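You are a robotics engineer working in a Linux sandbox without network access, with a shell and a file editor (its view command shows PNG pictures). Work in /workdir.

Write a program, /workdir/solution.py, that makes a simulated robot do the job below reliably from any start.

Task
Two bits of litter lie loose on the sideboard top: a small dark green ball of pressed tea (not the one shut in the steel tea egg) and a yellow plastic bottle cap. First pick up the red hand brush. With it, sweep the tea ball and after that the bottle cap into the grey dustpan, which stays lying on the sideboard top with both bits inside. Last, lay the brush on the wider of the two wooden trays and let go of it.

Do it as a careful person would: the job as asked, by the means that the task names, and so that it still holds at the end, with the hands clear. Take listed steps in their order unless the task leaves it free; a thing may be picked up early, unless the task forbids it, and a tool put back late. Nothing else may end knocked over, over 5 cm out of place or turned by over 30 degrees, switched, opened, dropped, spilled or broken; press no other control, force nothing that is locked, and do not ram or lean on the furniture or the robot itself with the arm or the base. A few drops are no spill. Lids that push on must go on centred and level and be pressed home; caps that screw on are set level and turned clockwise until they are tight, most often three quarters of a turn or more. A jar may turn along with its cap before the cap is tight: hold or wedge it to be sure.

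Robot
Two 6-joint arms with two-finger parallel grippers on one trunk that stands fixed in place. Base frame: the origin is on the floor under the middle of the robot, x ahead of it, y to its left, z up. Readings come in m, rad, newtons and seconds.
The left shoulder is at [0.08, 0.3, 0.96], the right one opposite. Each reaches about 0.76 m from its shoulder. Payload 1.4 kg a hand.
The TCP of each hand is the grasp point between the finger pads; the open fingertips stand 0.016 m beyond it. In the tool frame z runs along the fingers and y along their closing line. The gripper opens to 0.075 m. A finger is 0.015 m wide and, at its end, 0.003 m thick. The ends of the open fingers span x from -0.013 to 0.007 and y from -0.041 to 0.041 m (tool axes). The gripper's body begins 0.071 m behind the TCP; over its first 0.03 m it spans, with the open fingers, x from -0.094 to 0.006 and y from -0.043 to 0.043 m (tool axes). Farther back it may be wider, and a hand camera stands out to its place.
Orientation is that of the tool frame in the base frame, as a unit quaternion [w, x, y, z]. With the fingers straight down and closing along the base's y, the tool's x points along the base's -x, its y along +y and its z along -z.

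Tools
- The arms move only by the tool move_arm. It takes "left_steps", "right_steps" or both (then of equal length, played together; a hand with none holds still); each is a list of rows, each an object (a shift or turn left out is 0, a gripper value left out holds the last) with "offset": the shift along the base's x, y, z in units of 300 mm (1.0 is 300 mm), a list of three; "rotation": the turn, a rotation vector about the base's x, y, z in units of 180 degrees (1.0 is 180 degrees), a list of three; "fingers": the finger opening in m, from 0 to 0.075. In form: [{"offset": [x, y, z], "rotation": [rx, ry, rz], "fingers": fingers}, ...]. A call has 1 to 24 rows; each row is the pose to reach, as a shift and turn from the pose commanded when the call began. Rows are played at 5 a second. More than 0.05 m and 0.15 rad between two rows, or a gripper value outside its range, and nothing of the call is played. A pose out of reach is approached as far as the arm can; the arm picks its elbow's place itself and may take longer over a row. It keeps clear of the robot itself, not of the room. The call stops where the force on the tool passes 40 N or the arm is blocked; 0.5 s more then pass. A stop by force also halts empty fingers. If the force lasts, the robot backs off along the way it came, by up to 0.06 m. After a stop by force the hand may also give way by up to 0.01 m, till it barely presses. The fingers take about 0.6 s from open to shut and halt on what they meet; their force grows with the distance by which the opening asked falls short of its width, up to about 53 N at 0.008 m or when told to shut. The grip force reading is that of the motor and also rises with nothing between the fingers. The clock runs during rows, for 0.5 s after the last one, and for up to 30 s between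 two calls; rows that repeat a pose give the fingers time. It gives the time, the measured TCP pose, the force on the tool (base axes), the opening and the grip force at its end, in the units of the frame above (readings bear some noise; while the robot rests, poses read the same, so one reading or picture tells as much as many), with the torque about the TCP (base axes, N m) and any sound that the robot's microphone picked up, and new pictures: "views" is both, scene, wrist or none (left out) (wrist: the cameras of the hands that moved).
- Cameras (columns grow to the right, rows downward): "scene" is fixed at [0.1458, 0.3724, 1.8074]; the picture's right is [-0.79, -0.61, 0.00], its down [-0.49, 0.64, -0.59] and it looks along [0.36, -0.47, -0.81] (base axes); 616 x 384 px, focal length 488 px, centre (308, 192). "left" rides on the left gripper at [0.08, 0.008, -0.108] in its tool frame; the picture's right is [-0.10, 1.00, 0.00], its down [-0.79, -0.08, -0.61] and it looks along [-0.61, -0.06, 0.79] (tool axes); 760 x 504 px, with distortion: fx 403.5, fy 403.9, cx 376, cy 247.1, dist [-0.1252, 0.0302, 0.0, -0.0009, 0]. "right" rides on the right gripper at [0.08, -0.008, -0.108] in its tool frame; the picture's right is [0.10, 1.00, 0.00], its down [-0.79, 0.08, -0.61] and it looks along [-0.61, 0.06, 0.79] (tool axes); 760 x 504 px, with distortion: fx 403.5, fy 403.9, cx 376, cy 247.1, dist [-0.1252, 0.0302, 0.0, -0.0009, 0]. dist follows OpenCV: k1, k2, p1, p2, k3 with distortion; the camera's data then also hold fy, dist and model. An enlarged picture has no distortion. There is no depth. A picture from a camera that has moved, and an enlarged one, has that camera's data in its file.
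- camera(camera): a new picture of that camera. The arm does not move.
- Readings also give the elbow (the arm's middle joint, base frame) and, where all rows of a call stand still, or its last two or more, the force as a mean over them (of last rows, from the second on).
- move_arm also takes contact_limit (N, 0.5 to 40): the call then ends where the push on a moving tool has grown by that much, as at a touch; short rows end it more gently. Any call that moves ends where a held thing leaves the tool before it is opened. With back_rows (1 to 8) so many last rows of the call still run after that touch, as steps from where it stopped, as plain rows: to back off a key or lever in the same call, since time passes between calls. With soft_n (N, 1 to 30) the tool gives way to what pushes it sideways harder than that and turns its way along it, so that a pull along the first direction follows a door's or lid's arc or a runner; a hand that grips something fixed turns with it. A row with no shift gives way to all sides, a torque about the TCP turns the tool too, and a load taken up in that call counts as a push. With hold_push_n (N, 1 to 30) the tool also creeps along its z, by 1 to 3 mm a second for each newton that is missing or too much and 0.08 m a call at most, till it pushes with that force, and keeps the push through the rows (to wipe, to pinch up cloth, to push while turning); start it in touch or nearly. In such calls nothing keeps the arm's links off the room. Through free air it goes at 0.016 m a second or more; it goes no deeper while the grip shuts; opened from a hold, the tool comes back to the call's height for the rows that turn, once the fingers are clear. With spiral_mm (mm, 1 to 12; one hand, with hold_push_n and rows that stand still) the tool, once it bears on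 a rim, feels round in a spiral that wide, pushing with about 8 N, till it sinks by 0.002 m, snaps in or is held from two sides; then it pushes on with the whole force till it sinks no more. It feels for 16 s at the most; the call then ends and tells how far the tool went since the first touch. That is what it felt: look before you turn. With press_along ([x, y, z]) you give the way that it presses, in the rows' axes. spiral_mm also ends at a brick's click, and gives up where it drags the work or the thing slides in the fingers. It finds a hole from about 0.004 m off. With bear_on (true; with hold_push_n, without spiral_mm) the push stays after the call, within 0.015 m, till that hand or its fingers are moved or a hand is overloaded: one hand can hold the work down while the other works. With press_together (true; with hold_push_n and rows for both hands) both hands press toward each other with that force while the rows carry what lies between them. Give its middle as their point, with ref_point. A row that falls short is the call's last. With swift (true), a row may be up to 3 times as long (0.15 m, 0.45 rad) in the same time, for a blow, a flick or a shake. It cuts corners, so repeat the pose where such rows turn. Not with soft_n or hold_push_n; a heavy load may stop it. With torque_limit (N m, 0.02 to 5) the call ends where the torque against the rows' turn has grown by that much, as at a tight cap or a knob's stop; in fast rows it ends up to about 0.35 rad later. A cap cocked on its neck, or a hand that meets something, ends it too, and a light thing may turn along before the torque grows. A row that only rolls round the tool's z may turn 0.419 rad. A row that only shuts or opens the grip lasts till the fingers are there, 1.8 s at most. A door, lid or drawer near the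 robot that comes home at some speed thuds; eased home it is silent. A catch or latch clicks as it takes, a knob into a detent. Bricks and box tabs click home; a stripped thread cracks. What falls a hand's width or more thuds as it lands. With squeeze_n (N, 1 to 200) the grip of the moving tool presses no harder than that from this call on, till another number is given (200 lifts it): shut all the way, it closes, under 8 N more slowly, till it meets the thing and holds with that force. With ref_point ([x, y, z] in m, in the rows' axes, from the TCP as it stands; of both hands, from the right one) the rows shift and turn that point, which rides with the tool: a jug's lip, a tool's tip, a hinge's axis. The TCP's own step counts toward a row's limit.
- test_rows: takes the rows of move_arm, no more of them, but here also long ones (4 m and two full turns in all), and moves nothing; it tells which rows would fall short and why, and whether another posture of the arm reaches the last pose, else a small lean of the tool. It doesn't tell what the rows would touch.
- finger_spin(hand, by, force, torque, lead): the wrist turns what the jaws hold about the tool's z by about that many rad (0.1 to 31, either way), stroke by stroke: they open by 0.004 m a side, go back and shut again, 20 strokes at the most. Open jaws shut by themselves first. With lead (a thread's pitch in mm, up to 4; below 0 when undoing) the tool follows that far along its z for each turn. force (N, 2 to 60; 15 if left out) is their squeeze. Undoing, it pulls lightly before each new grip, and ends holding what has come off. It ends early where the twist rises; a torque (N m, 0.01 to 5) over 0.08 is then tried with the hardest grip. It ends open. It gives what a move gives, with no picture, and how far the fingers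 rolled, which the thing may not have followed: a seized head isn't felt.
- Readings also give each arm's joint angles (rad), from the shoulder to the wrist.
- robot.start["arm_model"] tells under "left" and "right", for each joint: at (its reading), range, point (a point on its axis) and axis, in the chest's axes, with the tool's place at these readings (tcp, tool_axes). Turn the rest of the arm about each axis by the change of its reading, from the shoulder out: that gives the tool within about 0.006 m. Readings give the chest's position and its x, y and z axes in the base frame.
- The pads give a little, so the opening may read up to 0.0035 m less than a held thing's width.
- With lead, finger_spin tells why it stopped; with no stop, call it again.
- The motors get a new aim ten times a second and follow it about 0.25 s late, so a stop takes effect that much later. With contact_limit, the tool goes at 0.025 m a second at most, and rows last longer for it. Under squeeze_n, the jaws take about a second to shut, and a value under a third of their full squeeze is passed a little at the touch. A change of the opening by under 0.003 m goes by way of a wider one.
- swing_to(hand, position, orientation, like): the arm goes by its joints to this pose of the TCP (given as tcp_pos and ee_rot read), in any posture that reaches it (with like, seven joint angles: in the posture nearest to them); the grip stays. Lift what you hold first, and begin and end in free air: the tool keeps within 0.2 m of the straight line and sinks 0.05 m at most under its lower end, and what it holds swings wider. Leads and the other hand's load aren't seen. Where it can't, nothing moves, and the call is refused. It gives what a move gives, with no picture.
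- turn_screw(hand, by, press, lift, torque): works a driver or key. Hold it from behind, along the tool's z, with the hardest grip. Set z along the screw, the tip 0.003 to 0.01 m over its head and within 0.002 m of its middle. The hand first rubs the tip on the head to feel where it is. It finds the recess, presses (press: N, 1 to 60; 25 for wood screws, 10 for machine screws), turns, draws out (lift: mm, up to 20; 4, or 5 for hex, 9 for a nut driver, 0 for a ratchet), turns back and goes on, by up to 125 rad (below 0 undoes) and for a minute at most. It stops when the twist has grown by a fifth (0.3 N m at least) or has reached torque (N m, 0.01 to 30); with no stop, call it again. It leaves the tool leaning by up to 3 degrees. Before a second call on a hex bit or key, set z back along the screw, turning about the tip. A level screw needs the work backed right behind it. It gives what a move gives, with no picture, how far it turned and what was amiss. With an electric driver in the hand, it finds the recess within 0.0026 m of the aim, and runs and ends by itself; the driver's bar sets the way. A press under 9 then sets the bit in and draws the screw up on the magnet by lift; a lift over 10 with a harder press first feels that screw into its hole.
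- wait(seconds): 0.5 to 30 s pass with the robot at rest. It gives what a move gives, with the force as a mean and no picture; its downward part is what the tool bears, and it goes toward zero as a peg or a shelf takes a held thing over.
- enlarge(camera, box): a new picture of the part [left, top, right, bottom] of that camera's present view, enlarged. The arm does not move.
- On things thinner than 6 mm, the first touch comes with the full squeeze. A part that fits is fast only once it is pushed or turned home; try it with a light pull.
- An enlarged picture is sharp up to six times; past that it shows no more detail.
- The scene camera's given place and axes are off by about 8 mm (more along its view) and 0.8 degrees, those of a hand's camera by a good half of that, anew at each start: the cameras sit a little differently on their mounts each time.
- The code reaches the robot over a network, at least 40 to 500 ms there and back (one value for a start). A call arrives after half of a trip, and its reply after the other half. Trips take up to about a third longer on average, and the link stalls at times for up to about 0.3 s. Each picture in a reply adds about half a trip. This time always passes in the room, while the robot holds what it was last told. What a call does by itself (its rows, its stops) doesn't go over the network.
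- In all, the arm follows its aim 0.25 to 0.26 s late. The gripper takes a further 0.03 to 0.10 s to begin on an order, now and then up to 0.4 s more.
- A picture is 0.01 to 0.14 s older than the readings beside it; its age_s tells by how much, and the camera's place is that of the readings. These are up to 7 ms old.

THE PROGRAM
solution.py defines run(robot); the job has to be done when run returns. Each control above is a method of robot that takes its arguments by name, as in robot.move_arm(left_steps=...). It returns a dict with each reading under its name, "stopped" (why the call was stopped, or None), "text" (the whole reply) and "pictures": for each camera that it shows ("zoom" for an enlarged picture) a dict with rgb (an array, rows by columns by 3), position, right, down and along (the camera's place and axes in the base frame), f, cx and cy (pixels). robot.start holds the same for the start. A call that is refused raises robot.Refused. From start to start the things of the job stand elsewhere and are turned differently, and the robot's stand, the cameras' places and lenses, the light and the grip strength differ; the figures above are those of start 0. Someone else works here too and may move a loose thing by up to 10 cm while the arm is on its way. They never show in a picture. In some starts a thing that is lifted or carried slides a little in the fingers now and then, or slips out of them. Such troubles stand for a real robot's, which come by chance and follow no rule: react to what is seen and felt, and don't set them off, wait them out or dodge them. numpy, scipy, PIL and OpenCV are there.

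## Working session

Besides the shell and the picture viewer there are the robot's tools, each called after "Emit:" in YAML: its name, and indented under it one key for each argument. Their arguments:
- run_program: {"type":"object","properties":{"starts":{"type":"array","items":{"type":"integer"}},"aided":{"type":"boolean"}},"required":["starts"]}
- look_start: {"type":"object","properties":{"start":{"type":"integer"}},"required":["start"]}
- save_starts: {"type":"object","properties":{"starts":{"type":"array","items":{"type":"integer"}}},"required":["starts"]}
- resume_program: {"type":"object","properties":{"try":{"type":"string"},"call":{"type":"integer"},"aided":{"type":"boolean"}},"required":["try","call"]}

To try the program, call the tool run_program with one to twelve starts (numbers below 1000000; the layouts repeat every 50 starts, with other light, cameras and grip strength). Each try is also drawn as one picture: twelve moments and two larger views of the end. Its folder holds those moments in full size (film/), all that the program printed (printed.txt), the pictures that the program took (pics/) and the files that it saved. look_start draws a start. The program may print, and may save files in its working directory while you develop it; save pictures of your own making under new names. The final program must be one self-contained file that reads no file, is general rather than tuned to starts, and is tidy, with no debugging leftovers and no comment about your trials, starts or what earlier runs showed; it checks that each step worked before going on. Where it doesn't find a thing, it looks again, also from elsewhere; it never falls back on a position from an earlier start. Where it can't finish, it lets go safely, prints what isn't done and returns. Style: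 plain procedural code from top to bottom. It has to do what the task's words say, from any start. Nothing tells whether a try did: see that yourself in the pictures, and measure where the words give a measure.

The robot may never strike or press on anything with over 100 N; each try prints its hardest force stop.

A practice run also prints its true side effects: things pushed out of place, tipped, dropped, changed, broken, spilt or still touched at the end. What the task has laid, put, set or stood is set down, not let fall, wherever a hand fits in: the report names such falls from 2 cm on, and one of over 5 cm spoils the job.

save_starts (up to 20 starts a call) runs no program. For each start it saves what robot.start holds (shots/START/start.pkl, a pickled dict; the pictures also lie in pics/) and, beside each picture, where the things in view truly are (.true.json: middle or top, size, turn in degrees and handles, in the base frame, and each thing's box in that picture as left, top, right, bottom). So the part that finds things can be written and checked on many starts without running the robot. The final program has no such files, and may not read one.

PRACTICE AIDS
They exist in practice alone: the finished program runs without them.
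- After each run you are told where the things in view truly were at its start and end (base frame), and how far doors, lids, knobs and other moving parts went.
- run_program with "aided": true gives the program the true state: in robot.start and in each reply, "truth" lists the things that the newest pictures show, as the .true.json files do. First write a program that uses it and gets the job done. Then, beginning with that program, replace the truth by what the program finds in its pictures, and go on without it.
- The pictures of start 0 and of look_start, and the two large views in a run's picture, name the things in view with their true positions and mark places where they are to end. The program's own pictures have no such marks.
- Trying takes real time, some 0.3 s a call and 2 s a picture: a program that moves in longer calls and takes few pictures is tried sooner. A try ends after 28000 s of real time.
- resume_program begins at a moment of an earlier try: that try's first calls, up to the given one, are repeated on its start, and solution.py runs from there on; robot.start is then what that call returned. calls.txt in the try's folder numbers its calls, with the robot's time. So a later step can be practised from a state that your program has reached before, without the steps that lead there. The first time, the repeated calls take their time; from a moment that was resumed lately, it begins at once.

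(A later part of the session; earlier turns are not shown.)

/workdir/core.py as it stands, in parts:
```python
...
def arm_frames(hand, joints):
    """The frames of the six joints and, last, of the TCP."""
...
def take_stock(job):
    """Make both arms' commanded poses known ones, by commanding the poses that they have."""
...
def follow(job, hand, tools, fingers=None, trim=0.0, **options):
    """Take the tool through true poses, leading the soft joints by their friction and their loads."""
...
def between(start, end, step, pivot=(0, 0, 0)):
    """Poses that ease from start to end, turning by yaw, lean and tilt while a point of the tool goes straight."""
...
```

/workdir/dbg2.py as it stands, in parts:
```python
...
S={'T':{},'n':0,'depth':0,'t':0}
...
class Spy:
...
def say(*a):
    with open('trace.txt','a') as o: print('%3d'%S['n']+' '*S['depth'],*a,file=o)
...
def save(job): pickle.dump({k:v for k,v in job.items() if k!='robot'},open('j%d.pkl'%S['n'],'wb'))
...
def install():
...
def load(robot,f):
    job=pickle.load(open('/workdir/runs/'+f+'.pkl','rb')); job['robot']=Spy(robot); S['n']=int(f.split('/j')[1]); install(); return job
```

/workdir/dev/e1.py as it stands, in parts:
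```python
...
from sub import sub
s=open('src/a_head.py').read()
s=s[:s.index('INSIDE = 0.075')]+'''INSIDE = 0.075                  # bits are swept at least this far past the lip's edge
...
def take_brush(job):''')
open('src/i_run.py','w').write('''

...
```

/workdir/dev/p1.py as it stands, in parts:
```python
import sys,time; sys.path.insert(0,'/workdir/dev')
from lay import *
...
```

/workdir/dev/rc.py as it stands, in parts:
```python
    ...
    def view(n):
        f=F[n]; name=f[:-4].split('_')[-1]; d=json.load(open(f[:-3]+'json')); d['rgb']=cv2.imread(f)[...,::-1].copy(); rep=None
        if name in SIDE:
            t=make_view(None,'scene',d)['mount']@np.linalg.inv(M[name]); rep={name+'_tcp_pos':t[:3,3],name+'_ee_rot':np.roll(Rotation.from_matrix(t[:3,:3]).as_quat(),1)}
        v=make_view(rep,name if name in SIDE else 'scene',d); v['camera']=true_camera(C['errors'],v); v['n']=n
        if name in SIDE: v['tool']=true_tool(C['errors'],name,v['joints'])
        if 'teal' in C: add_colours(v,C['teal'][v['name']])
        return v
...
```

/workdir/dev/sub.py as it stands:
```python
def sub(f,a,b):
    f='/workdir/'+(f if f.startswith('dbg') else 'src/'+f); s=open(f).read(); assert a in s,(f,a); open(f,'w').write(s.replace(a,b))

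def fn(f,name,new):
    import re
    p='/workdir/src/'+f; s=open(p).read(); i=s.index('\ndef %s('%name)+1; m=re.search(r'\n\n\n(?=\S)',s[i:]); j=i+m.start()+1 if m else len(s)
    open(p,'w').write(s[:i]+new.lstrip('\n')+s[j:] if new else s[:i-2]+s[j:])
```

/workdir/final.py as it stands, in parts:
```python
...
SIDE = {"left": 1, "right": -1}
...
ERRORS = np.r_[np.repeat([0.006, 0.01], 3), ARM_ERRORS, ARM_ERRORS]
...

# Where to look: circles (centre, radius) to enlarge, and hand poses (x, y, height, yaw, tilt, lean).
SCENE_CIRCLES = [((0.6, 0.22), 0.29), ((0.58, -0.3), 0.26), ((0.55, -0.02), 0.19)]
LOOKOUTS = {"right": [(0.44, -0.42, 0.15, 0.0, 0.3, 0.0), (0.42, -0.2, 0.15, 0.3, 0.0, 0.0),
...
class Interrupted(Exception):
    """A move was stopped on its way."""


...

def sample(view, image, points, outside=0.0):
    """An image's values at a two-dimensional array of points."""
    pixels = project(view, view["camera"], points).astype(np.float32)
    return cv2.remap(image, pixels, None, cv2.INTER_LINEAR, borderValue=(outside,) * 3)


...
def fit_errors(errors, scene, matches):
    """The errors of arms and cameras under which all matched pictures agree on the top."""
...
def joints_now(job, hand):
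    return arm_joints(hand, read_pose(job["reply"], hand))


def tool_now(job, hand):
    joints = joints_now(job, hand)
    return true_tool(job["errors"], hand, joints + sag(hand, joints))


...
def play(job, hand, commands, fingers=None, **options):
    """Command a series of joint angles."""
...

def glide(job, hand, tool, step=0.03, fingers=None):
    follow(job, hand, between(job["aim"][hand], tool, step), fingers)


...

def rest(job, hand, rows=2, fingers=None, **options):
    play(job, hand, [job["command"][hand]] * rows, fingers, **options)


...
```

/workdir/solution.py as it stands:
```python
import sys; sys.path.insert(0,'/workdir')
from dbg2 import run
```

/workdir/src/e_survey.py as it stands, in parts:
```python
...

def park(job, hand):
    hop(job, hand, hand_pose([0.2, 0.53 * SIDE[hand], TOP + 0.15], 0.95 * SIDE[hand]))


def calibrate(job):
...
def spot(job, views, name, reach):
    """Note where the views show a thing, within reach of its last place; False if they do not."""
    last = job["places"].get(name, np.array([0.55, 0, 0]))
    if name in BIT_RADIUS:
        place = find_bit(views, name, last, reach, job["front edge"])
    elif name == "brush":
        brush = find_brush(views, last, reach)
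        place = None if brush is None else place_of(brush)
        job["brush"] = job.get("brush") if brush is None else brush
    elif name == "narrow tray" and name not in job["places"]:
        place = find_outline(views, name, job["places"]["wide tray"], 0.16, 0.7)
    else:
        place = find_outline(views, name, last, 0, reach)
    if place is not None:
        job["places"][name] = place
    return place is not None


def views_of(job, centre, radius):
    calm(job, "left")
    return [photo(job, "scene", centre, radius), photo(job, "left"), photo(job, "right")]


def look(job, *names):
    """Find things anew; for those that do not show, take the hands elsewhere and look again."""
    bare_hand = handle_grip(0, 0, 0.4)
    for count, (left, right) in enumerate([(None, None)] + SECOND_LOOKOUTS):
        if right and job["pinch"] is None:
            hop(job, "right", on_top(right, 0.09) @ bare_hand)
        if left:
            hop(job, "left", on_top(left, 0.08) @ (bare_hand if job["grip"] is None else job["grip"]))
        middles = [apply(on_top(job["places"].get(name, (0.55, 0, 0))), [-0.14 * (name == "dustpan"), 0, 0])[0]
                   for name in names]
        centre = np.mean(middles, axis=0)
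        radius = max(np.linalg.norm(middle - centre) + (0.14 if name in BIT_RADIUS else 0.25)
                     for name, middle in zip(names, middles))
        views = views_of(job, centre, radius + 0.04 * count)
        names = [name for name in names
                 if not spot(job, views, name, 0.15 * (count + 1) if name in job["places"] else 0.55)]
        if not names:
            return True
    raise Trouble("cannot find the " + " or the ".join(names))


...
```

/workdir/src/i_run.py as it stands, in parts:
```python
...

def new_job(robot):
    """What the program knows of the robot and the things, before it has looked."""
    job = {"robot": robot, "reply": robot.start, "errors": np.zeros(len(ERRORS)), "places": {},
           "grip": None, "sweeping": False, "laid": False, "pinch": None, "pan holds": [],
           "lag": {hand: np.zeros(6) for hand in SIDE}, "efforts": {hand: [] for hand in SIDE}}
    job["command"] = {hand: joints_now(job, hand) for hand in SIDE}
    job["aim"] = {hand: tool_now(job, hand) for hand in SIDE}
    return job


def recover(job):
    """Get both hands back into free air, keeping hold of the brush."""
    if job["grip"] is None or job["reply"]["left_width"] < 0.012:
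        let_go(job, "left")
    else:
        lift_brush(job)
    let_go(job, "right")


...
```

```bash
cd /workdir; cat > /tmp/e.py <<'EOF'
import sys; sys.path.insert(0,'/workdir/dev')
from sub import *
sub('b_geom.py','def sample(view, image, points, outside=0.0):','def sample(view, image, points, unseen=0.0):')
sub('b_geom.py','borderValue=(outside,) * 3','borderValue=(unseen,) * 3')
sub('a_head.py','"""A move was stopped on its way."""','"""A step went wrong on its way and may be tried again."""')
sub('a_head.py','''# Where to look: circles (centre, radius) to enlarge, and hand poses (x, y, height, yaw, tilt, lean).
''','''# Where to look: the middle of what the arms reach, circles (centre, radius) to enlarge,
# and hand poses (x, y, height, yaw, tilt, lean).
MIDDLE = np.array([0.55, 0, 0])
''')
sub('e_survey.py','job["places"].get(name, np.array([0.55, 0, 0]))','job["places"].get(name, MIDDLE)')
sub('e_survey.py','job["places"].get(name, (0.55, 0, 0))','job["places"].get(name, MIDDLE)')
sub('e_survey.py','''        park(job, hand)
    job["errors"] = fit_errors(''','''        park(job, hand)
        if sum(view["name"] == hand for view, _, _ in matches) < 3:
            raise Interrupted(f"too few of the {hand} hand's pictures match the top")
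    job["errors"] = fit_errors(''')
sub('e_survey.py','''def views_of(job, centre, radius):
''','''def views_of(job, centre, radius):
    """New views from all three cameras."""
''')
sub('e_survey.py','''def park(job, hand):
''','''def park(job, hand):
    """Take a hand aside, clear of the sideboard and out of the scene camera's way."""
''')
sub('d_motion.py','''def glide(job, hand, tool, step=0.03, fingers=None):
''','''def glide(job, hand, tool, step=0.03, fingers=None):
    """Go straight to a pose, by so far a row."""
''')
sub('d_motion.py','''def rest(job, hand, rows=2, fingers=None, **options):
    play(job, hand, [job["command"][hand]] * rows, fingers, **options)
''','''def rest(job, hand, rows, fingers=None):
    """Hold the pose for some rows, in which the fingers may open or shut."""
    play(job, hand, [job["command"][hand]] * rows, fingers)
''')
fn('i_run.py','new_job','''def new_job(robot):
    """What the program knows of the robot and the things, before it has looked."""
    job = {"robot": robot,
           "reply": robot.start,                            # the newest readings
           "errors": np.zeros(len(ERRORS)),                 # the calibration
           "lag": {hand: np.zeros(6) for hand in SIDE},     # how far friction holds the joints back
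           "efforts": {hand: [] for hand in SIDE},          # the forces (point, force) that a hand has to exert
           "places": {},                                    # where each thing was last seen
           "grip": None,                                    # the left tool's pose in the frame of the held brush
           "seat": None,                                    # the same when it was taken, before any sliding
           "sweeping": False,                               # whether that grip is fit for sweeping
           "laid": False,                                   # whether the brush has been let go over the tray
           "pinch": None,                                   # the right tool's pose in the frame of the held dustpan
           "pan holds": []}                                 # where and with which pinch the dustpan was taken hold of
    job["command"] = {hand: joints_now(job, hand) for hand in SIDE}
    job["aim"] = {hand: tool_now(job, hand) for hand in SIDE}
    return job
''')
EOF
python /tmp/e.py; sh dev/build.sh; python dev/lint.py; grep -n "rest(" final.py; cd dev; python mock.py L 44
```

```text
undefined take_stock refusal
undefined see_through why
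{'reply': 8, 'aim': 20, 'scene': 6, 'places': 46, 'grip': 19, 'command': 7, 'seat': 4, 'teal': 3, 'front edge': 7, 'efforts': 5, 'laid': 3, 'errors': 12, 'pan holds': 3, 'robot': 6, 'pinch': 9, 'lag': 2, 'brush': 8, 'sweeping': 5}
['pose', 'turn_of', 'place_of', 'roll_of', 'apply', 'wrap', 'combinations', 'sag', 'read_pose', 'true_tool', 'true_camera', 'top_grid', 'ramp', 'tray_outline', 'edges_of', 'joints_now', 'tool_now', 'joints_wanted', 'glide', 'rest', 'raised', 'park', 'views_of', 'in_pan', 'needs_flick', 'brush_in_hand', 'move_brush', 'lift_brush', 'press_pan', 'slide_pan', 'run']
[] False
629:def rest(job, hand, rows=2, fingers=None, **options):
637:        rest(job, hand, 1)
1074:    rest(job, "left", 5, fingers=0.0)
1088:    rest(job, hand, 4, fingers=0.06 if hand == "left" else 0.035)
1173:    rest(job, "right", 5, fingers=0.0)
44 br 445 118 83 | G0G0 P-89 P53 t9 t3 b7 P53 |  Traceback (most recent call last):
  File "/tmp/e.py", line 5, in <module>
    sub('a_head.py','"""A move was stopped on its way."""','"""A step went wrong on its way and may be tried again."""')
    ~~~^^^^^^^^^^^^^^^^^^^^^^^^^^^^^^^^^^^^^^^^^^^^^^^^^^^^^^^^^^^^^^^^^^^^^^^^^^^^^^^^^^^^^^^^^^^^^^^^^^^^^^^^^^^^^^^^^
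  File "/workdir/dev/sub.py", line 2, in sub
    f='/workdir/'+(f if f.startswith('dbg') else 'src/'+f); s=open(f).read(); assert a in s,(f,a); open(f,'w').write(s.replace(a,b))
                                                                                     ^^^^^^
AssertionError: ('/workdir/src/a_head.py', '"""A move was stopped on its way."""')
```

```bash
cd /workdir; sed -i "3,4d" /tmp/e.py; sed -i "s/sub('a_head.py','\"\"\"A move/sub('b_geom.py','\"\"\"A move/" /tmp/e.py; python /tmp/e.py; sh dev/build.sh; python dev/lint.py; cd dev; python mock.py L 3
```

```text
undefined take_stock refusal
undefined see_through why
{'sweeping': 5, 'robot': 6, 'scene': 6, 'brush': 8, 'pinch': 9, 'efforts': 5, 'front edge': 7, 'command': 7, 'grip': 19, 'reply': 8, 'places': 46, 'pan holds': 3, 'laid': 3, 'teal': 3, 'seat': 4, 'errors': 12, 'aim': 20, 'lag': 2}
['pose', 'turn_of', 'place_of', 'roll_of', 'apply', 'wrap', 'combinations', 'sag', 'read_pose', 'true_tool', 'true_camera', 'top_grid', 'ramp', 'tray_outline', 'edges_of', 'joints_now', 'tool_now', 'joints_wanted', 'raised', 'in_pan', 'needs_flick', 'brush_in_hand', 'move_brush', 'lift_brush', 'press_pan', 'slide_pan', 'run']
[] False
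3 br 479 97 -58 | G0 P89 b9 t3 b3 |  
```

```bash
cd /workdir; cat dev/drop.py; ls runs/051_start4024/*.pkl; sed -E 's/s\[(.{14})[^]]*\] /s[\1] /' runs/051_start4024/trace.txt | cut -c1-120 | sed -n '8,40p'
```

```text
import sys; sys.path.insert(0,'/workdir')
from dbg2 import *
def run(robot):
    job=load(robot,'040_start1008/j143'); job['reply']=robot.move_arm(left_steps=[{'offset':[0,0,0]}]); job['roll']=0
    for place,roll in (((.52,.13,-.2),.45),((.52,.07,-.2),-.45),((.5,.11,-.8),.45),((.46,.12,-.9),-.45)):
        core.move_brush(job,carried(place)); core.move_brush(job,on_top(place,.012)@pose(turn=[roll,0,0]),.012); settle(job,'left'); say('DROP',place,roll)
        job['efforts']['left']=[]; rest(job,'left',5,fingers=.075); job['grip']=None; glide(job,'left',job['aim']['left']@pose([0,0,-.07]),.012)
        recover(job); n=S['n']
        def step(job):
            if S['n']>n+110: raise Trouble('too long')
            return core.take_brush(job)
        if not see_through(job,'pick up',step): break
runs/051_start4024/g107.pkl
runs/051_start4024/g156.pkl
runs/051_start4024/g204.pkl
runs/051_start4024/g74.pkl
runs/051_start4024/j0.pkl
runs/051_start4024/j138.pkl
runs/051_start4024/j142.pkl
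runs/051_start4024/j170.pkl
runs/051_start4024/j174.pkl
runs/051_start4024/j183.pkl
runs/051_start4024/j191.pkl
runs/051_start4024/j204.pkl
runs/051_start4024/j211.pkl
runs/051_start4024/j55.pkl
runs/051_start4024/j74.pkl
 55 brush (401 238 -85) s[66.  0.  0.] err (-10 -2 0) tilt0 f0
 55 grasp [-75.   0.  61.] y0 t37 l0 lean 0.0
 62  brush (402 238 -85) s[61.  7.  0.] err (-9 -2 0) tilt0 f0
 74  grip [-74.  -0.  60.] y0 t37 l0 w21.8 agree 166 h56 true f37 t8 err [-9. -0. -0.]
 74 SWEEP_IN tea ball
 78  dustpan (582 -138 91) s[57. 12.  4.] err (-8 -1 1) tilt0 f0
 84   dustpan (583 -137 91) s[50. 12. 35.] err (-7 -1 1) tilt0 f0
 91   dustpan (582 -138 91) s[48. 12. 22.] err (-8 0 1) tilt0 f0
 92  pinched True w2.6 [-218.   60.   38.] y-90 t23 l0
 96  tea ball (575 -70 0) s[100.  91.   5.] err (-8 1 0) tilt0 f0 pan [69.  6.]
 96  bottle cap (513 -72 0) s[100.  83.   0.] err (-7 -2 0) tilt0 f0 pan [67. 67.]
 96  plan 12 tea ball (575 -70 -28) [ 10. 176.] pan (594 -144 75)
107  grip [-74.  -0.  60.] y0 t37 l0 w21.5 agree 162 h56 true f35 t9 err [-7. -0.  0.] panerr (-3 1 0)
107  tea ball (575 -71 0) s[ 98. 100.   1.] err (-8 0 0) tilt0 f0 pan [65. 39.]
137  pushed floor -1 
138 SWEEP_IN tea ball
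142  tea ball (501 -238 0) s[95. 96. 94.] err (8 -27 0) tilt180 f4 pan [-116.   67.]
142  bottle cap (510 -71 0) s[ 80. 100.   0.] err (-10 -1 0) tilt0 f0 pan [ 48. 102.]
142 SWEEP_IN bottle cap
146  tea ball (486 -206 0) s[94. 93. 93.] err (-7 5 0) tilt180 f4 pan [-89.  90.]
146  bottle cap (510 -71 0) s[ 81. 100.   0.] err (-10 -1 0) tilt0 f0 pan [ 48. 101.]
146  plan 7 bottle cap (510 -71 -17) [ 63. 196.] pan (494 -162 84)
156  grip [-74.  -0.  60.] y0 t37 l0 w21.5 agree 183 h53 true f32 t9 err [-7. -1.  2.] panerr (-4 -1 0)
156  bottle cap (513 -72 0) s[100.   8.   0.] err (-7 -2 0) tilt0 f0 pan [92. -7.]
169  pushed floor 0 flick [  6. 196. 196.]
170 SWEEP_IN bottle cap
174  tea ball (396 -245 0) s[97. 95. 95.] err (-8 4 0) tilt180 f4 pan [-92.  92.]
174  bottle cap (451 -272 0) s[100.  84. 100.] err (-7 -2 0) tilt0 f4 pan [-113.   35.]
174 LEAVE_PAN
174  put (582 -138 91)
183 LEAVE_PAN
187  dustpan (579 -142 91) s[51.  6. 41.] err (-8 -1 0) tilt0 f0
191 dustpan (580 -141 91) s[50.  6. 40.] err (-7 -1 0) tilt0 f0
```

```bash
cd /workdir; cat > dev/slip.py <<'EOF'
"""practice only: the fingers open for a moment during a carry, unknown to the program"""
import sys; sys.path.insert(0,'/workdir')
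import os,dbg2
from dbg2 import *
def run(robot):
    install(); spy=Spy(robot)
    k=int(robot.start['pictures']['scene']['rgb'].astype(int).sum())%6
    where,nth=[('grasp_brush',1),('make_stroke',1),('make_stroke',2),('lay_brush',1),('hold_aside',1),('make_stroke',4)][k]
    move=core.move_brush; C={'n':0}
    def move_brush(job,brush,step=0.03):
        f=sys._getframe(1); f=f.f_back if f.f_code.co_name=='lift_brush' and where=='grasp_brush' else f
        if f.f_code.co_name==where:
            C['n']+=1
            if C['n']==nth:
                T=between(job['aim']['left'],brush@job['grip'],step); follow(job,'left',T[:max(1,int(len(T)*(.9 if where in('grasp_brush','lay_brush') else .5)))]); save(job)
                rest(job,'left',3,fingers=.03); rest(job,'left',2,fingers=0.0); say('!! SLIP',where,nth,'w%.1f'%(job['reply']['left_width']*1e3)); take_stock(job); save(job); raise Interrupted('slipped')
        move(job,brush,step)
    core.move_brush=move_brush
    t=time.process_time(); core.run(spy); say('time %d cpu %d'%(S['t'],time.process_time()-t))
EOF
cp dev/slip.py solution.py
```

```text
(no output)
```

Emit:
run_program:
  starts: [4003,4004,4008,4011,4020,4033,4035,4037]
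  aided: true

```text
start 4003: the program ran to its end; ended at 427 s after 312 calls; force stops 0; side effects: none; picture: runs/052_start4003/film.png
truly, at the start (base frame, m): hand brush middle [0.479, 0.097, 0.889], turned -58.0 degrees; pressed tea nugget middle [0.643, -0.078, 0.859], turned -154.0 degrees; dustpan middle [0.602, -0.351, 0.882], turned 89.0 degrees; lid middle [0.57, -0.07, 0.856], turned -90.0 degrees; wide wooden tray middle [0.704, 0.238, 0.859], turned 101.0 degrees; middle left sideboard drawer middle [0.587, -0.339, 0.715], slid to 0.0 (shut 0.0, open 0.32); far left sideboard drawer middle [0.587, 0.144, 0.715], slid to 0.0 (shut 0.0, open 0.32)
truly, at the end (base frame, m): hand brush middle [0.673, 0.247, 0.897], turned -47.0 degrees; pressed tea nugget middle [0.595, -0.282, 0.863], turned -151.0 degrees; dustpan middle [0.601, -0.347, 0.882], turned 90.0 degrees; lid middle [0.578, 0.069, 0.856], turned -82.0 degrees; wide wooden tray middle [0.704, 0.238, 0.859], turned 101.0 degrees
truly, parts that move: middle left sideboard drawer slides from 0 (shut) to 320 (open) mm: 0 at the start, 0 to 0 on the way, 0 at the end; far left sideboard drawer slides from 0 (shut) to 320 (open) mm: 0 at the start, 0 to 0 on the way, 0 at the end
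Stopped: slipped
Giving up: the left hand cannot reach that far
Not done: sweep in the tea ball; sweep in the bottle cap; leave the dustpan where it lay, with both bits inside.

start 4004: the program ran to its end; ended at 451 s after 325 calls; force stops 0; side effects: none; picture: runs/052_start4004/film.png
truly, at the start (base frame, m): hand brush middle [0.41, 0.305, 0.889], turned -73.0 degrees; pressed tea nugget middle [0.664, 0.056, 0.859], turned -97.0 degrees; dustpan middle [0.59, -0.258, 0.882], turned 90.0 degrees; lid middle [0.52, -0.02, 0.856], turned -90.0 degrees; wide wooden tray middle [0.705, 0.292, 0.859], turned -98.0 degrees; middle left sideboard drawer middle [0.537, -0.289, 0.715], slid to 0.0 (shut 0.0, open 0.32); narrow wooden tray middle [0.802, -0.107, 0.859], turned -105.0 degrees
truly, at the end (base frame, m): hand brush middle [0.668, 0.286, 0.897], turned 42.0 degrees; pressed tea nugget middle [0.582, -0.242, 0.862], turned -98.0 degrees; dustpan middle [0.579, -0.26, 0.882], turned 82.0 degrees; lid middle [0.56, -0.209, 0.86], turned -64.0 degrees; wide wooden tray middle [0.705, 0.292, 0.859], turned -98.0 degrees; milk jug middle [0.425, -0.825, 0.9], turned 0.0 degrees
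truly, parts that move: middle left sideboard drawer slides from 0 (shut) to 320 (open) mm: 0 at the start, 0 to 0 on the way, 0 at the end; far left sideboard drawer slides from 0 (shut) to 320 (open) mm: 0 at the start, 0 to 0 on the way, 0 at the end
Stopped: slipped
Done.

start 4008: the program ran to its end; ended at 423 s after 304 calls; force stops 0; side effects: hand brush is still touched; picture: runs/052_start4008/film.png
truly, at the start (base frame, m): hand brush middle [0.388, 0.14, 0.889], turned -85.0 degrees; pressed tea nugget middle [0.662, -0.006, 0.859], turned 129.0 degrees; dustpan middle [0.59, -0.258, 0.882], turned 90.0 degrees; lid middle [0.52, -0.02, 0.856], turned -90.0 degrees; wide wooden tray middle [0.593, 0.307, 0.859], turned 8.0 degrees; middle left sideboard drawer middle [0.537, -0.289, 0.715], slid to 0.0 (shut 0.0, open 0.32); far left sideboard drawer middle [0.537, 0.194, 0.715], slid to 0.0 (shut 0.0, open 0.32); narrow wooden tray middle [0.802, -0.107, 0.859], turned -105.0 degrees
truly, at the end (base frame, m): hand brush middle [0.563, 0.249, 0.88], turned 103.0 degrees; pressed tea nugget middle [0.611, -0.258, 0.862], turned 172.0 degrees; dustpan middle [0.592, -0.266, 0.882], turned 90.0 degrees; lid middle [0.563, -0.23, 0.86], turned -100.0 degrees; wide wooden tray middle [0.593, 0.307, 0.859], turned 8.0 degrees; milk jug middle [0.425, -0.825, 0.9], turned 0.0 degrees; tea egg's upper half middle [0.56, -0.84, 0.894], turned -90.0 degrees; pressed tea nugget middle [0.56, -0.84, 0.863], turned -90.0 degrees; tea egg middle [0.56, -0.84, 0.861], turned -90.0 degrees; lid middle [0.44, -0.94, 0.957], turned -90.0 degrees; tea tin middle [0.44, -0.94, 0.906], turned -90.0 degrees; middle right sideboard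 drawer middle [0.537, -0.771, 0.715], slid to 0.0 (shut 0.0, open 0.32); torn wrapper scrap middle [0.809, -0.045, 0.86], its own corners [[0.812, -0.057, 0.858], [0.793, -0.049, 0.858], [0.805, -0.042, 0.861], [0.822, -0.032, 0.858]], 100% lying open; middle left sideboard drawer middle [0.537, -0.289, 0.715], slid to 0.0 (shut 0.0, open 0.32)
truly, parts that move: middle left sideboard drawer slides from 0 (shut) to 320 (open) mm: 0 at the start, 0 to 0 on the way, 0 at the end; far left sideboard drawer slides from 0 (shut) to 320 (open) mm: 0 at the start, 0 to 0 on the way, 0 at the end; middle right sideboard drawer slides from 0 (shut) to 320 (open) mm: 0 at the start, 0 to 0 on the way, 0 at the end
Stopped: slipped
Stopped: the brush is not in the hand as it was
Stopped: row 20 steps farther than a row can; nothing moved
Stopped: row 1 steps farther than a row can; nothing moved
Stopped: row 1 steps farther than a row can; nothing moved
Stopped: row 1 steps farther than a row can; nothing moved
Stopped: row 1 steps farther than a row can; nothing moved
Stopped: row 1 steps farther than a row can; nothing moved
Stopped: row 1 steps farther than a row can; nothing moved
Stopped: row 1 steps farther than a row can; nothing moved
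Stopped: row 1 steps farther than a row can; nothing moved
Stopped: row 1 steps farther than a row can; nothing moved
Stopped: row 1 steps farther than a row can; nothing moved
Stopped: row 1 steps farther than a row can; nothing moved
Stopped: row 1 steps farther than a row can; nothing moved
Stopped: row 1 steps farther than a row can; nothing moved
Stopped: row 1 steps farther than a row can; nothing moved
Stopped: row 1 steps farther than a row can; nothing moved
Stopped: row 1 steps farther than a row can; nothing moved
Stopped: row 1 steps farther than a row can; nothing moved
Stopped: row 1 steps farther than a row can; nothing moved
Stopped: row 1 steps farther than a row can; nothing moved
Stopped: row 1 steps farther than a row can; nothing moved
Stopped: row 1 steps farther than a row can; nothing moved
Stopped: row 1 steps farther than a row can; nothing moved
Stopped: row 1 steps farther than a row can; nothing moved
Stopped: row 1 steps farther than a row can; nothing moved
Stopped: row 1 steps farther than a row can; nothing moved
Stopped: row 1 steps farther than a row can; nothing moved
Stopped: row 1 steps farther than a row can; nothing moved
Stopped: row 1 steps farther than a row can; nothing moved
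Stopped: row 1 steps farther than a row can; nothing moved
Stopped: row 1 steps farther than a row can; nothing moved
Stopped: row 1 steps farther than a row can; nothing moved
Stopped: row 1 steps farther than a row can; nothing moved
Not done: lay the brush on the wide tray; take the hands clear.

start 4011: the program ran to its end; ended at 480 s after 342 calls; force stops 0; side effects: none; picture: runs/052_start4011/film.png
truly, at the start (base frame, m): hand brush middle [0.455, 0.23, 0.889], turned -85.0 degrees; pressed tea nugget middle [0.637, -0.025, 0.859], turned 62.0 degrees; dustpan middle [0.493, -0.299, 0.882], turned 89.0 degrees; lid middle [0.52, -0.07, 0.856], turned -90.0 degrees; wide wooden tray middle [0.643, 0.228, 0.859], turned 92.0 degrees; middle left sideboard drawer middle [0.537, -0.339, 0.715], slid to 0.0 (shut 0.0, open 0.32); far left sideboard drawer middle [0.537, 0.144, 0.715], slid to 0.0 (shut 0.0, open 0.32)
truly, at the end (base frame, m): hand brush middle [0.623, 0.241, 0.897], turned -62.0 degrees; pressed tea nugget middle [0.464, -0.294, 0.862], turned -142.0 degrees; dustpan middle [0.494, -0.304, 0.882], turned 90.0 degrees; lid middle [0.452, -0.251, 0.86], turned -124.0 degrees; wide wooden tray middle [0.643, 0.228, 0.859], turned 92.0 degrees
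truly, parts that move: middle left sideboard drawer slides from 0 (shut) to 320 (open) mm: 0 at the start, 0 to 0 on the way, 0 at the end; far left sideboard drawer slides from 0 (shut) to 320 (open) mm: 0 at the start, 0 to 0 on the way, 0 at the end
Stopped: slipped
Done.

start 4020: the program ran to its end; ended at 563 s after 361 calls; force stops 0; side effects: none; picture: runs/052_start4020/film.png
truly, at the start (base frame, m): hand brush middle [0.426, 0.168, 0.889], turned -78.0 degrees; pressed tea nugget middle [0.468, -0.091, 0.859], turned -20.0 degrees; dustpan middle [0.495, -0.318, 0.882], turned 93.0 degrees; lid middle [0.52, -0.07, 0.856], turned -90.0 degrees; wide wooden tray middle [0.676, 0.244, 0.859], turned 147.0 degrees; middle left sideboard drawer middle [0.537, -0.339, 0.715], slid to 0.0 (shut 0.0, open 0.32); far left sideboard drawer middle [0.537, 0.144, 0.715], slid to 0.0 (shut 0.0, open 0.32); narrow wooden tray middle [0.802, -0.157, 0.859], turned -105.0 degrees
truly, at the end (base frame, m): hand brush middle [0.667, 0.253, 0.897], turned -33.0 degrees; pressed tea nugget middle [0.516, -0.261, 0.863], turned 0.0 degrees; dustpan middle [0.49, -0.323, 0.882], turned 92.0 degrees; lid middle [0.486, -0.26, 0.86], turned -87.0 degrees; wide wooden tray middle [0.676, 0.244, 0.859], turned 147.0 degrees; milk jug middle [0.425, -0.875, 0.9], turned 0.0 degrees
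truly, parts that move: middle left sideboard drawer slides from 0 (shut) to 320 (open) mm: 0 at the start, 0 to 0 on the way, 0 at the end; far left sideboard drawer slides from 0 (shut) to 320 (open) mm: 0 at the start, 0 to 0 on the way, 0 at the end
Stopped: slipped
Done.

start 4033: the program ran to its end; ended at 243 s after 148 calls; force stops 0; side effects: none; picture: runs/052_start4033/film.png
truly, at the start (base frame, m): hand brush middle [0.492, 0.211, 0.889], turned -83.0 degrees; pressed tea nugget middle [0.674, 0.005, 0.859], turned 12.0 degrees; dustpan middle [0.64, -0.258, 0.882], turned 90.0 degrees; lid middle [0.57, -0.02, 0.856], turned -90.0 degrees; wide wooden tray middle [0.716, 0.183, 0.859], turned -172.0 degrees; middle left sideboard drawer middle [0.587, -0.289, 0.715], slid to 0.0 (shut 0.0, open 0.32); far left sideboard drawer middle [0.587, 0.194, 0.715], slid to 0.0 (shut 0.0, open 0.32)
truly, at the end (base frame, m): hand brush middle [0.678, 0.059, 0.88], turned -16.0 degrees; pressed tea nugget middle [0.658, -0.052, 0.859], turned -11.0 degrees; dustpan middle [0.64, -0.259, 0.882], turned 90.0 degrees; lid middle [0.57, -0.02, 0.856], turned -90.0 degrees; wide wooden tray middle [0.716, 0.183, 0.859], turned -172.0 degrees
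truly, parts that move: middle left sideboard drawer slides from 0 (shut) to 320 (open) mm: 0 at the start, 0 to 0 on the way, 0 at the end; far left sideboard drawer slides from 0 (shut) to 320 (open) mm: 0 at the start, 0 to 0 on the way, 0 at the end
Stopped: slipped
Giving up: the left hand cannot reach that far
Giving up: the left hand cannot reach that far
Not done: sweep in the tea ball; sweep in the bottle cap; leave the dustpan where it lay, with both bits inside; lay the brush on the wide tray.

start 4035: the program ran to its end; ended at 612 s after 421 calls; force stops 0; side effects: none; picture: runs/052_start4035/film.png
truly, at the start (base frame, m): hand brush middle [0.449, 0.191, 0.889], turned -89.0 degrees; pressed tea nugget middle [0.584, -0.011, 0.859], turned 162.0 degrees; dustpan middle [0.579, -0.407, 0.882], turned 95.0 degrees; lid middle [0.57, -0.12, 0.856], turned -90.0 degrees; wide wooden tray middle [0.739, 0.237, 0.859], turned -129.0 degrees; middle left sideboard drawer middle [0.587, -0.389, 0.715], slid to 0.0 (shut 0.0, open 0.32); far left sideboard drawer middle [0.587, 0.094, 0.715], slid to 0.0 (shut 0.0, open 0.32)
truly, at the end (base frame, m): hand brush middle [0.699, 0.239, 0.897], turned 15.0 degrees; pressed tea nugget middle [0.58, -0.363, 0.862], turned -159.0 degrees; dustpan middle [0.578, -0.405, 0.882], turned 96.0 degrees; lid middle [0.539, -0.367, 0.86], turned -82.0 degrees; wide wooden tray middle [0.739, 0.237, 0.859], turned -129.0 degrees; torn wrapper scrap middle [0.859, -0.145, 0.86], its own corners [[0.862, -0.157, 0.858], [0.843, -0.149, 0.858], [0.855, -0.142, 0.861], [0.872, -0.132, 0.858]], 100% lying open; narrow wooden tray middle [0.852, -0.207, 0.859], turned -105.0 degrees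; empty tea wrapper middle [0.879, -0.181, 0.862], its own corners [[0.849, -0.169, 0.858], [0.856, -0.22, 0.862], [0.925, -0.202, 0.87], [0.909, -0.138, 0.861]], 100% lying open; glass middle [0.948, -0.424, 0.893], turned -90.0 degrees
truly, parts that move: middle left sideboard drawer slides from 0 (shut) to 320 (open) mm: 0 at the start, 0 to 0 on the way, 0 at the end; far left sideboard drawer slides from 0 (shut) to 320 (open) mm: 0 at the start, 0 to 0 on the way, 0 at the end
Stopped: a pose was out of reach
Stopped: the brush is not in the hand as it was
Stopped: the brush is not in the hand as it was
Stopped: the brush is not in the hand as it was
Stopped: the brush is not in the hand as it was
Giving up: stopped too often
Stopped: the brush is not in the hand as it was
Stopped: the brush is not in the hand as it was
Stopped: the brush is not in the hand as it was
Stopped: the brush is not in the hand as it was
Stopped: the brush is not in the hand as it was
Giving up: stopped too often
Not done: lay the brush on the wide tray; take the hands clear.

start 4037: the program ran to its end; ended at 424 s after 310 calls; force stops 0; side effects: none; picture: runs/052_start4037/film.png
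truly, at the start (base frame, m): hand brush middle [0.395, 0.2, 0.889], turned -96.0 degrees; pressed tea nugget middle [0.58, -0.128, 0.859], turned -163.0 degrees; dustpan middle [0.477, -0.351, 0.882], turned 91.0 degrees; lid middle [0.52, -0.12, 0.856], turned -90.0 degrees; wide wooden tray middle [0.64, 0.104, 0.859], turned -175.0 degrees; middle left sideboard drawer middle [0.537, -0.389, 0.715], slid to 0.0 (shut 0.0, open 0.32); far left sideboard drawer middle [0.537, 0.094, 0.715], slid to 0.0 (shut 0.0, open 0.32); narrow wooden tray middle [0.802, -0.207, 0.859], turned -105.0 degrees; torn wrapper scrap middle [0.809, -0.145, 0.86], its own corners [[0.812, -0.157, 0.858], [0.793, -0.149, 0.858], [0.805, -0.142, 0.861], [0.822, -0.132, 0.858]], 100% lying open
truly, at the end (base frame, m): hand brush middle [0.624, 0.099, 0.897], turned 3.0 degrees; pressed tea nugget middle [0.426, -0.283, 0.863], turned -128.0 degrees; dustpan middle [0.476, -0.345, 0.882], turned 91.0 degrees; lid middle [0.457, -0.29, 0.86], turned -49.0 degrees; wide wooden tray middle [0.64, 0.104, 0.859], turned -175.0 degrees
truly, parts that move: middle left sideboard drawer slides from 0 (shut) to 320 (open) mm: 0 at the start, 0 to 0 on the way, 0 at the end; far left sideboard drawer slides from 0 (shut) to 320 (open) mm: 0 at the start, 0 to 0 on the way, 0 at the end
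Stopped: slipped
Done.
```

```bash
cd /workdir; t(){ sed -E 's/s\[(.{14})[^]]*\] /s[\1] /' runs/$1/trace.txt | cut -c1-170; }; t 052_start4035 | grep -n -B8 -A16 -m1 '!!' ; grep -h SLIP runs/052*/trace.txt; for s in 4003 4033 4008; do echo == $s; t 052_start$s | grep -A22 -m1 'SLIP'; done
```

```text
44-218  put (566 -234 95)
45-228 LEAVE_PAN
46-232  dustpan (563 -232 96) s[51.  0. 35.] err (3 2 0) tilt0 f0
47-236 dustpan (563 -233 95) s[52.  0. 37.] err (3 1 -1) tilt0 f0
48-236 tea ball (581 -361 0) s[100.   0. 100.] err (1 2 0) tilt0 f4 pan [-130.   -6.]
49-236 bottle cap (540 -365 0) s[100.   0. 100.] err (1 2 0) tilt0 f4 pan [-130.   36.]
50-236 LAY_BRUSH
51-243  wide tray (745 235 -131) s[86. 17.  0.] err (6 -2 -2) tilt0 f0
52:245  !! move_arm None None time: 399.9 left_tcp_pos: [0.6131, 0.2146, 0.9454] left_ee_rot: [0.356, -0.125, 0.925, 0.048] left_wrist_force: [8.1, -1.3, 1.0] left_mean forc
53-253 LAY_BRUSH
54-262  wide tray (744 235 50) s[81. 32.  0.] err (5 -2 179) tilt0 f0
55-272 LAY_BRUSH
56-280  wide tray (745 235 -130) s[82. 27.  0.] err (6 -2 -1) tilt0 f0
57-290 LAY_BRUSH
58-298  wide tray (744 235 50) s[81. 29.  0.] err (5 -2 179) tilt0 f0
59-308 LAY_BRUSH
60-315  wide tray (745 235 50) s[81. 30.  0.] err (6 -2 179) tilt0 f0
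61-334 wide tray (744 235 50) s[76. 27.  0.] err (5 -2 179) tilt0 f0
62-334 tea ball (582 -361 0) s[ 99.   0. 100.] err (2 2 0) tilt0 f4 pan [-129.   -7.]
63-334 bottle cap (539 -365 0) s[100.   0. 100.] err (0 2 0) tilt0 f4 pan [-129.   36.]
64-353 wide tray (744 235 -130) s[79. 16.  0.] err (5 -2 -1) tilt0 f0
65-353 tea ball (582 -361 0) s[ 99.  95. 100.] err (2 2 0) tilt0 f4 pan [-129.   -7.]
66-353 bottle cap (539 -365 0) s[100.   0. 100.] err (0 2 0) tilt0 f4 pan [-129.   36.]
67-372 wide tray (744 235 -130) s[79. 18.  0.] err (5 -2 -1) tilt0 f0
68-372 tea ball (582 -361 0) s[100.  93. 100.] err (2 2 0) tilt0 f4 pan [-129.   -7.]
180  !! SLIP make_stroke 4 w0.0
105  !! SLIP make_stroke 1 w0.0
205  !! SLIP lay_brush 1 w0.0
120  !! SLIP make_stroke 2 w0.0
 99  !! SLIP make_stroke 1 w0.0
124  !! SLIP make_stroke 2 w0.0
101  !! SLIP make_stroke 1 w0.0
== 4003
180  !! SLIP make_stroke 4 w0.0
186 SWEEP_IN tea ball
190  brush (594 -130 147) s[19. 68. 18.] err (45 -80 178) tilt90 f0
190  grasp [-55.   3.  62.] y0 t-17 l-84 lean 0.0
190 LEAVE_PAN
194  dustpan (585 -143 83) s[48. 30. 41.] err (-7 -4 0) tilt0 f0
200   dustpan (586 -141 82) s[45. 28. 35.] err (-6 -3 -1) tilt0 f0
207   dustpan (584 -142 83) s[45. 25. 23.] err (-8 -3 0) tilt0 f0
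208  pinched True w2.7 [-218.   60.   38.] y-90 t23 l0
208  put (598 -182 88)
214 LEAVE_PAN
218  dustpan (595 -180 89) s[43. 32. 44.] err (-6 -4 -1) tilt0 f0
218 LAY_BRUSH
222  brush (526 -88 -32) s[83. 36.  1.] err (-23 -38 -1) tilt90 f0
222  grasp [-55.  -3.  62.] y0 t32 l84 lean 0.0
228   brush (525 -89 -32) s[43. -8. 82.] err (-24 -39 -1) tilt90 f0
242   grip [-52.  -0.  63.] y-38 t-6 l83 w21.7 agree 125 h57 true f15 t94 err [-7. -6.  3.]
246  wide tray (697 232 100) s[74. 18.  0.] err (-7 -6 -1) tilt0 f0
246  tea ball (592 -282 0) s[22. 83. 99.] err (-3 0 0) tilt0 f4 pan [-102.    2.]
246  bottle cap (569 66 0) s[100. 100.   0.] err (-9 -3 0) tilt0 f0 pan [246.  28.]
251  grip [-53.  -1.  62.] y-38 t-6 l83 w21.7 agree 114 h50 true f34 t9 err [-9. -7. -3.]
251  stand (537 -50 -38)
259 LAY_BRUSH
== 4033
124  !! SLIP make_stroke 2 w0.0
130 SWEEP_IN tea ball
134  brush (689 107 167) s[57. 43.  5.] err (11 48 -177) tilt177 f-17
134  grasp [-55.  -3.  62.] y0 t-17 l84 lean 0.0
134 LEAVE_PAN
138  dustpan (643 -93 89) s[42. 23. 45.] err (3 -5 -1) tilt0 f0
138 LAY_BRUSH
142  brush (705 103 166) s[59. 44.  8.] err (27 44 -178) tilt177 f-17
142  grasp [-55.  -3.  62.] y0 t-17 l84 lean 0.0
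148 time 243 cpu 75
== 4008
205  !! SLIP lay_brush 1 w0.0
211 LAY_BRUSH
215  brush NOT SEEN s[-0.  0.  4.] true (570 355 10) tilt74 f-4
221  brush NOT SEEN s[54.  0.  0.] true (570 355 10) tilt74 f-4
227  brush (544 347 7) s[75.  0.  0.] err (-26 -8 -3) tilt74 f-4
227  grasp [-75.   0.  61.] y0 t37 l0 lean 0.0
233   brush (569 319 -173) s[ 94.   0. -25.] err (-1 -36 177) tilt74 f-4
233 LAY_BRUSH
237  brush (570 319 -173) s[ 93. -24.   0.] err (0 -36 177) tilt74 f-4
237  grasp [-55.   3.  62.] y180 t32 l84 lean 0.0
243   brush (561 326 -174) s[ 88.   0. -17.] err (-9 -29 176) tilt74 f-4
266 LAY_BRUSH
270  wide tray (589 307 8) s[44.  0.  0.] err (-4 0 0) tilt0 f0
270  tea ball NOT SEEN s[ 0.  0. 22.] true (560 -840 -90) tilt0 f4
270  bottle cap (559 -224 0) s[88.  0. 90.] err (119 716 0) tilt0 f98 pan [-129.   29.]
304 time 415 cpu 95
```

View /workdir/runs/052_start4035/film.png

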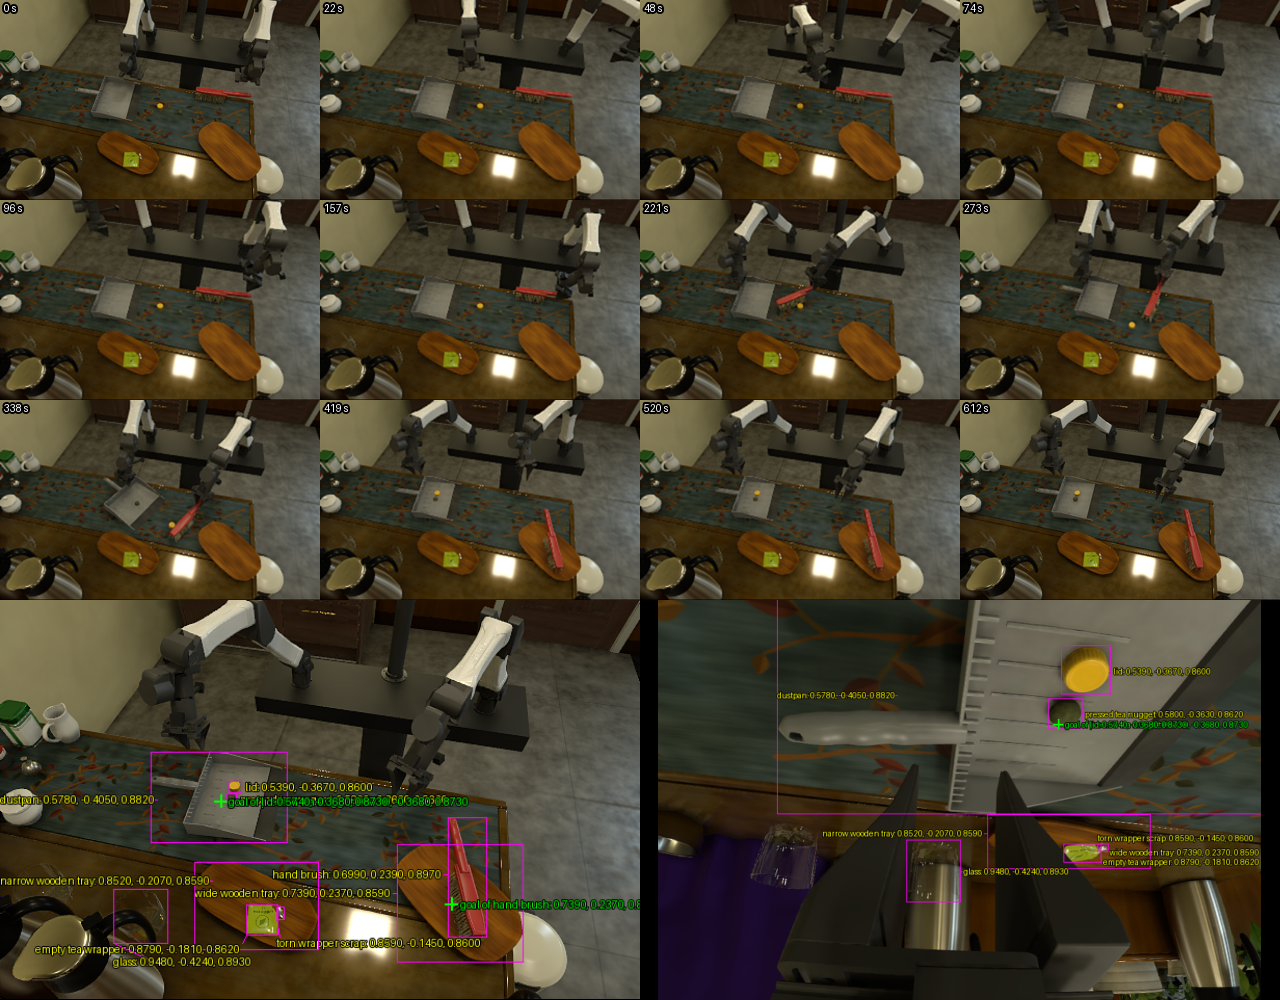

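```bash
cd /workdir; grep -E "^ *(24[3-7]) " runs/052_start4035/calls.txt | cut -c1-420; grep -E "^ *(27[0-3]) " runs/052_start4008/calls.txt | cut -c1-260; python - <<'EOF'
import pickle,sys,glob; sys.path.insert(0,'/workdir')
from core import *
np.set_printoptions(suppress=True,precision=3)
j=pickle.load(open('runs/052_start4035/j244.pkl','rb'))
print(j['command']['left'],joints_now(j,'left'),arm_frames('left',j['command']['left'])[-1][:3,3],j['reply']['left_tcp_pos'], j['errors'][6:12])
print(j['reply']['text'][-400:])
EOF
```

```text
243 394.1 s camera
244 398.1 s move_arm
245 399.9 s move_arm
246 400.9 s swing_to
247 402.0 s swing_to
270 408.2 s camera
271 415.1 s move_arm
[-0.218  0.694  1.096  0.591  0.34  -0.367] [-0.219  0.698  1.122  0.636  0.328 -0.375] [0.629 0.215 0.969] [0.6151, 0.2157, 0.9507] [-0.006  0.002 -0.003 -0.035  0.007  0.018]
right_wrist_force: [-4.8, 2.2, -2.4]
right_torque: [-0.01, -0.04, -0.06]
right_width: 0.0347
right_grasp_force: 0.0
right_joint angles: [-0.337, 0.749, 0.0, 0.768, 1.272, 1.426, -0.438]
right_elbow: [0.2479, -0.3661, 1.153]
left joints allow a turn about the tool's z of: [2.443, -1.571]
chest position: [0.0002, -0.0001, 0.9599]
chest axes: [[1.0, 0.0, -0.0001], [0.0, 1.0, 0.0], [0.0001, 0.0, 1.0]]
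```

View /workdir/runs/052_start4008/film.png

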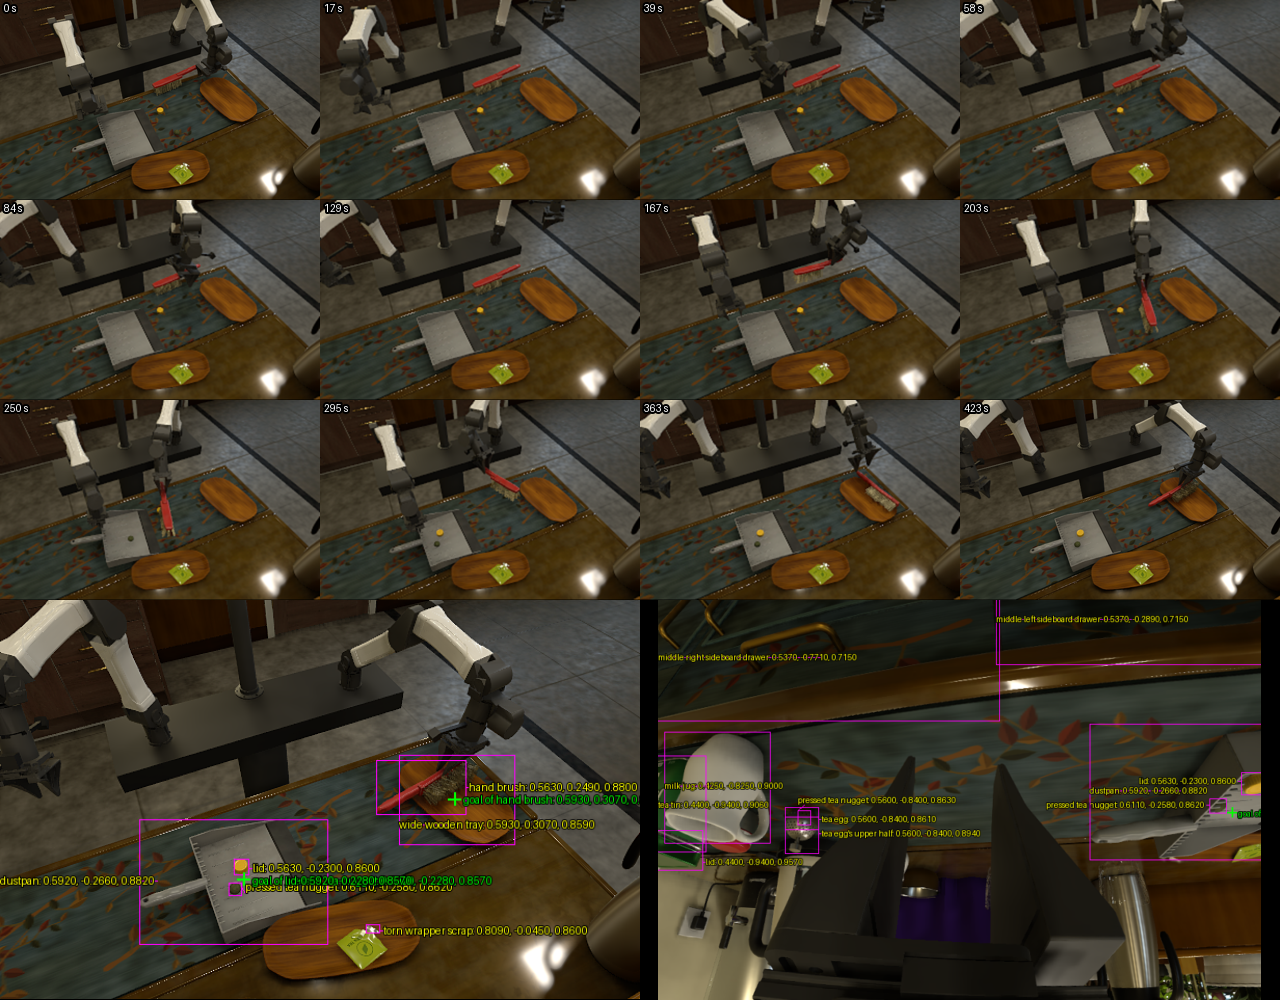

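```bash
cd /workdir; cat > solution.py <<'EOF'
import sys; sys.path.insert(0,'/workdir')
from dbg2 import *
def run(robot):
    job=load(robot,'052_start4035/j244'); c=arm_frames('left',job['command']['left'])[-1][:3,3]
    def show(r): print((np.array(r['left_tcp_pos'])-c)*1e3,r['stopped'],[l for l in r['text'].split('\n') if not l.startswith(('left','right','chest','time'))])
    for _ in range(3): show(robot.move_arm(left_steps=[{'offset':[0,0,0]}]))
    show(robot.move_arm(left_steps=[{'offset':[0,0,0]}]*3))
    show(robot.move_arm(left_steps=[{'offset':[0,0,0],'fingers':.03}]*3))
    show(robot.move_arm(left_steps=[{'offset':[0,0,0]}]*3))
EOF
```

```text
(no output)
```

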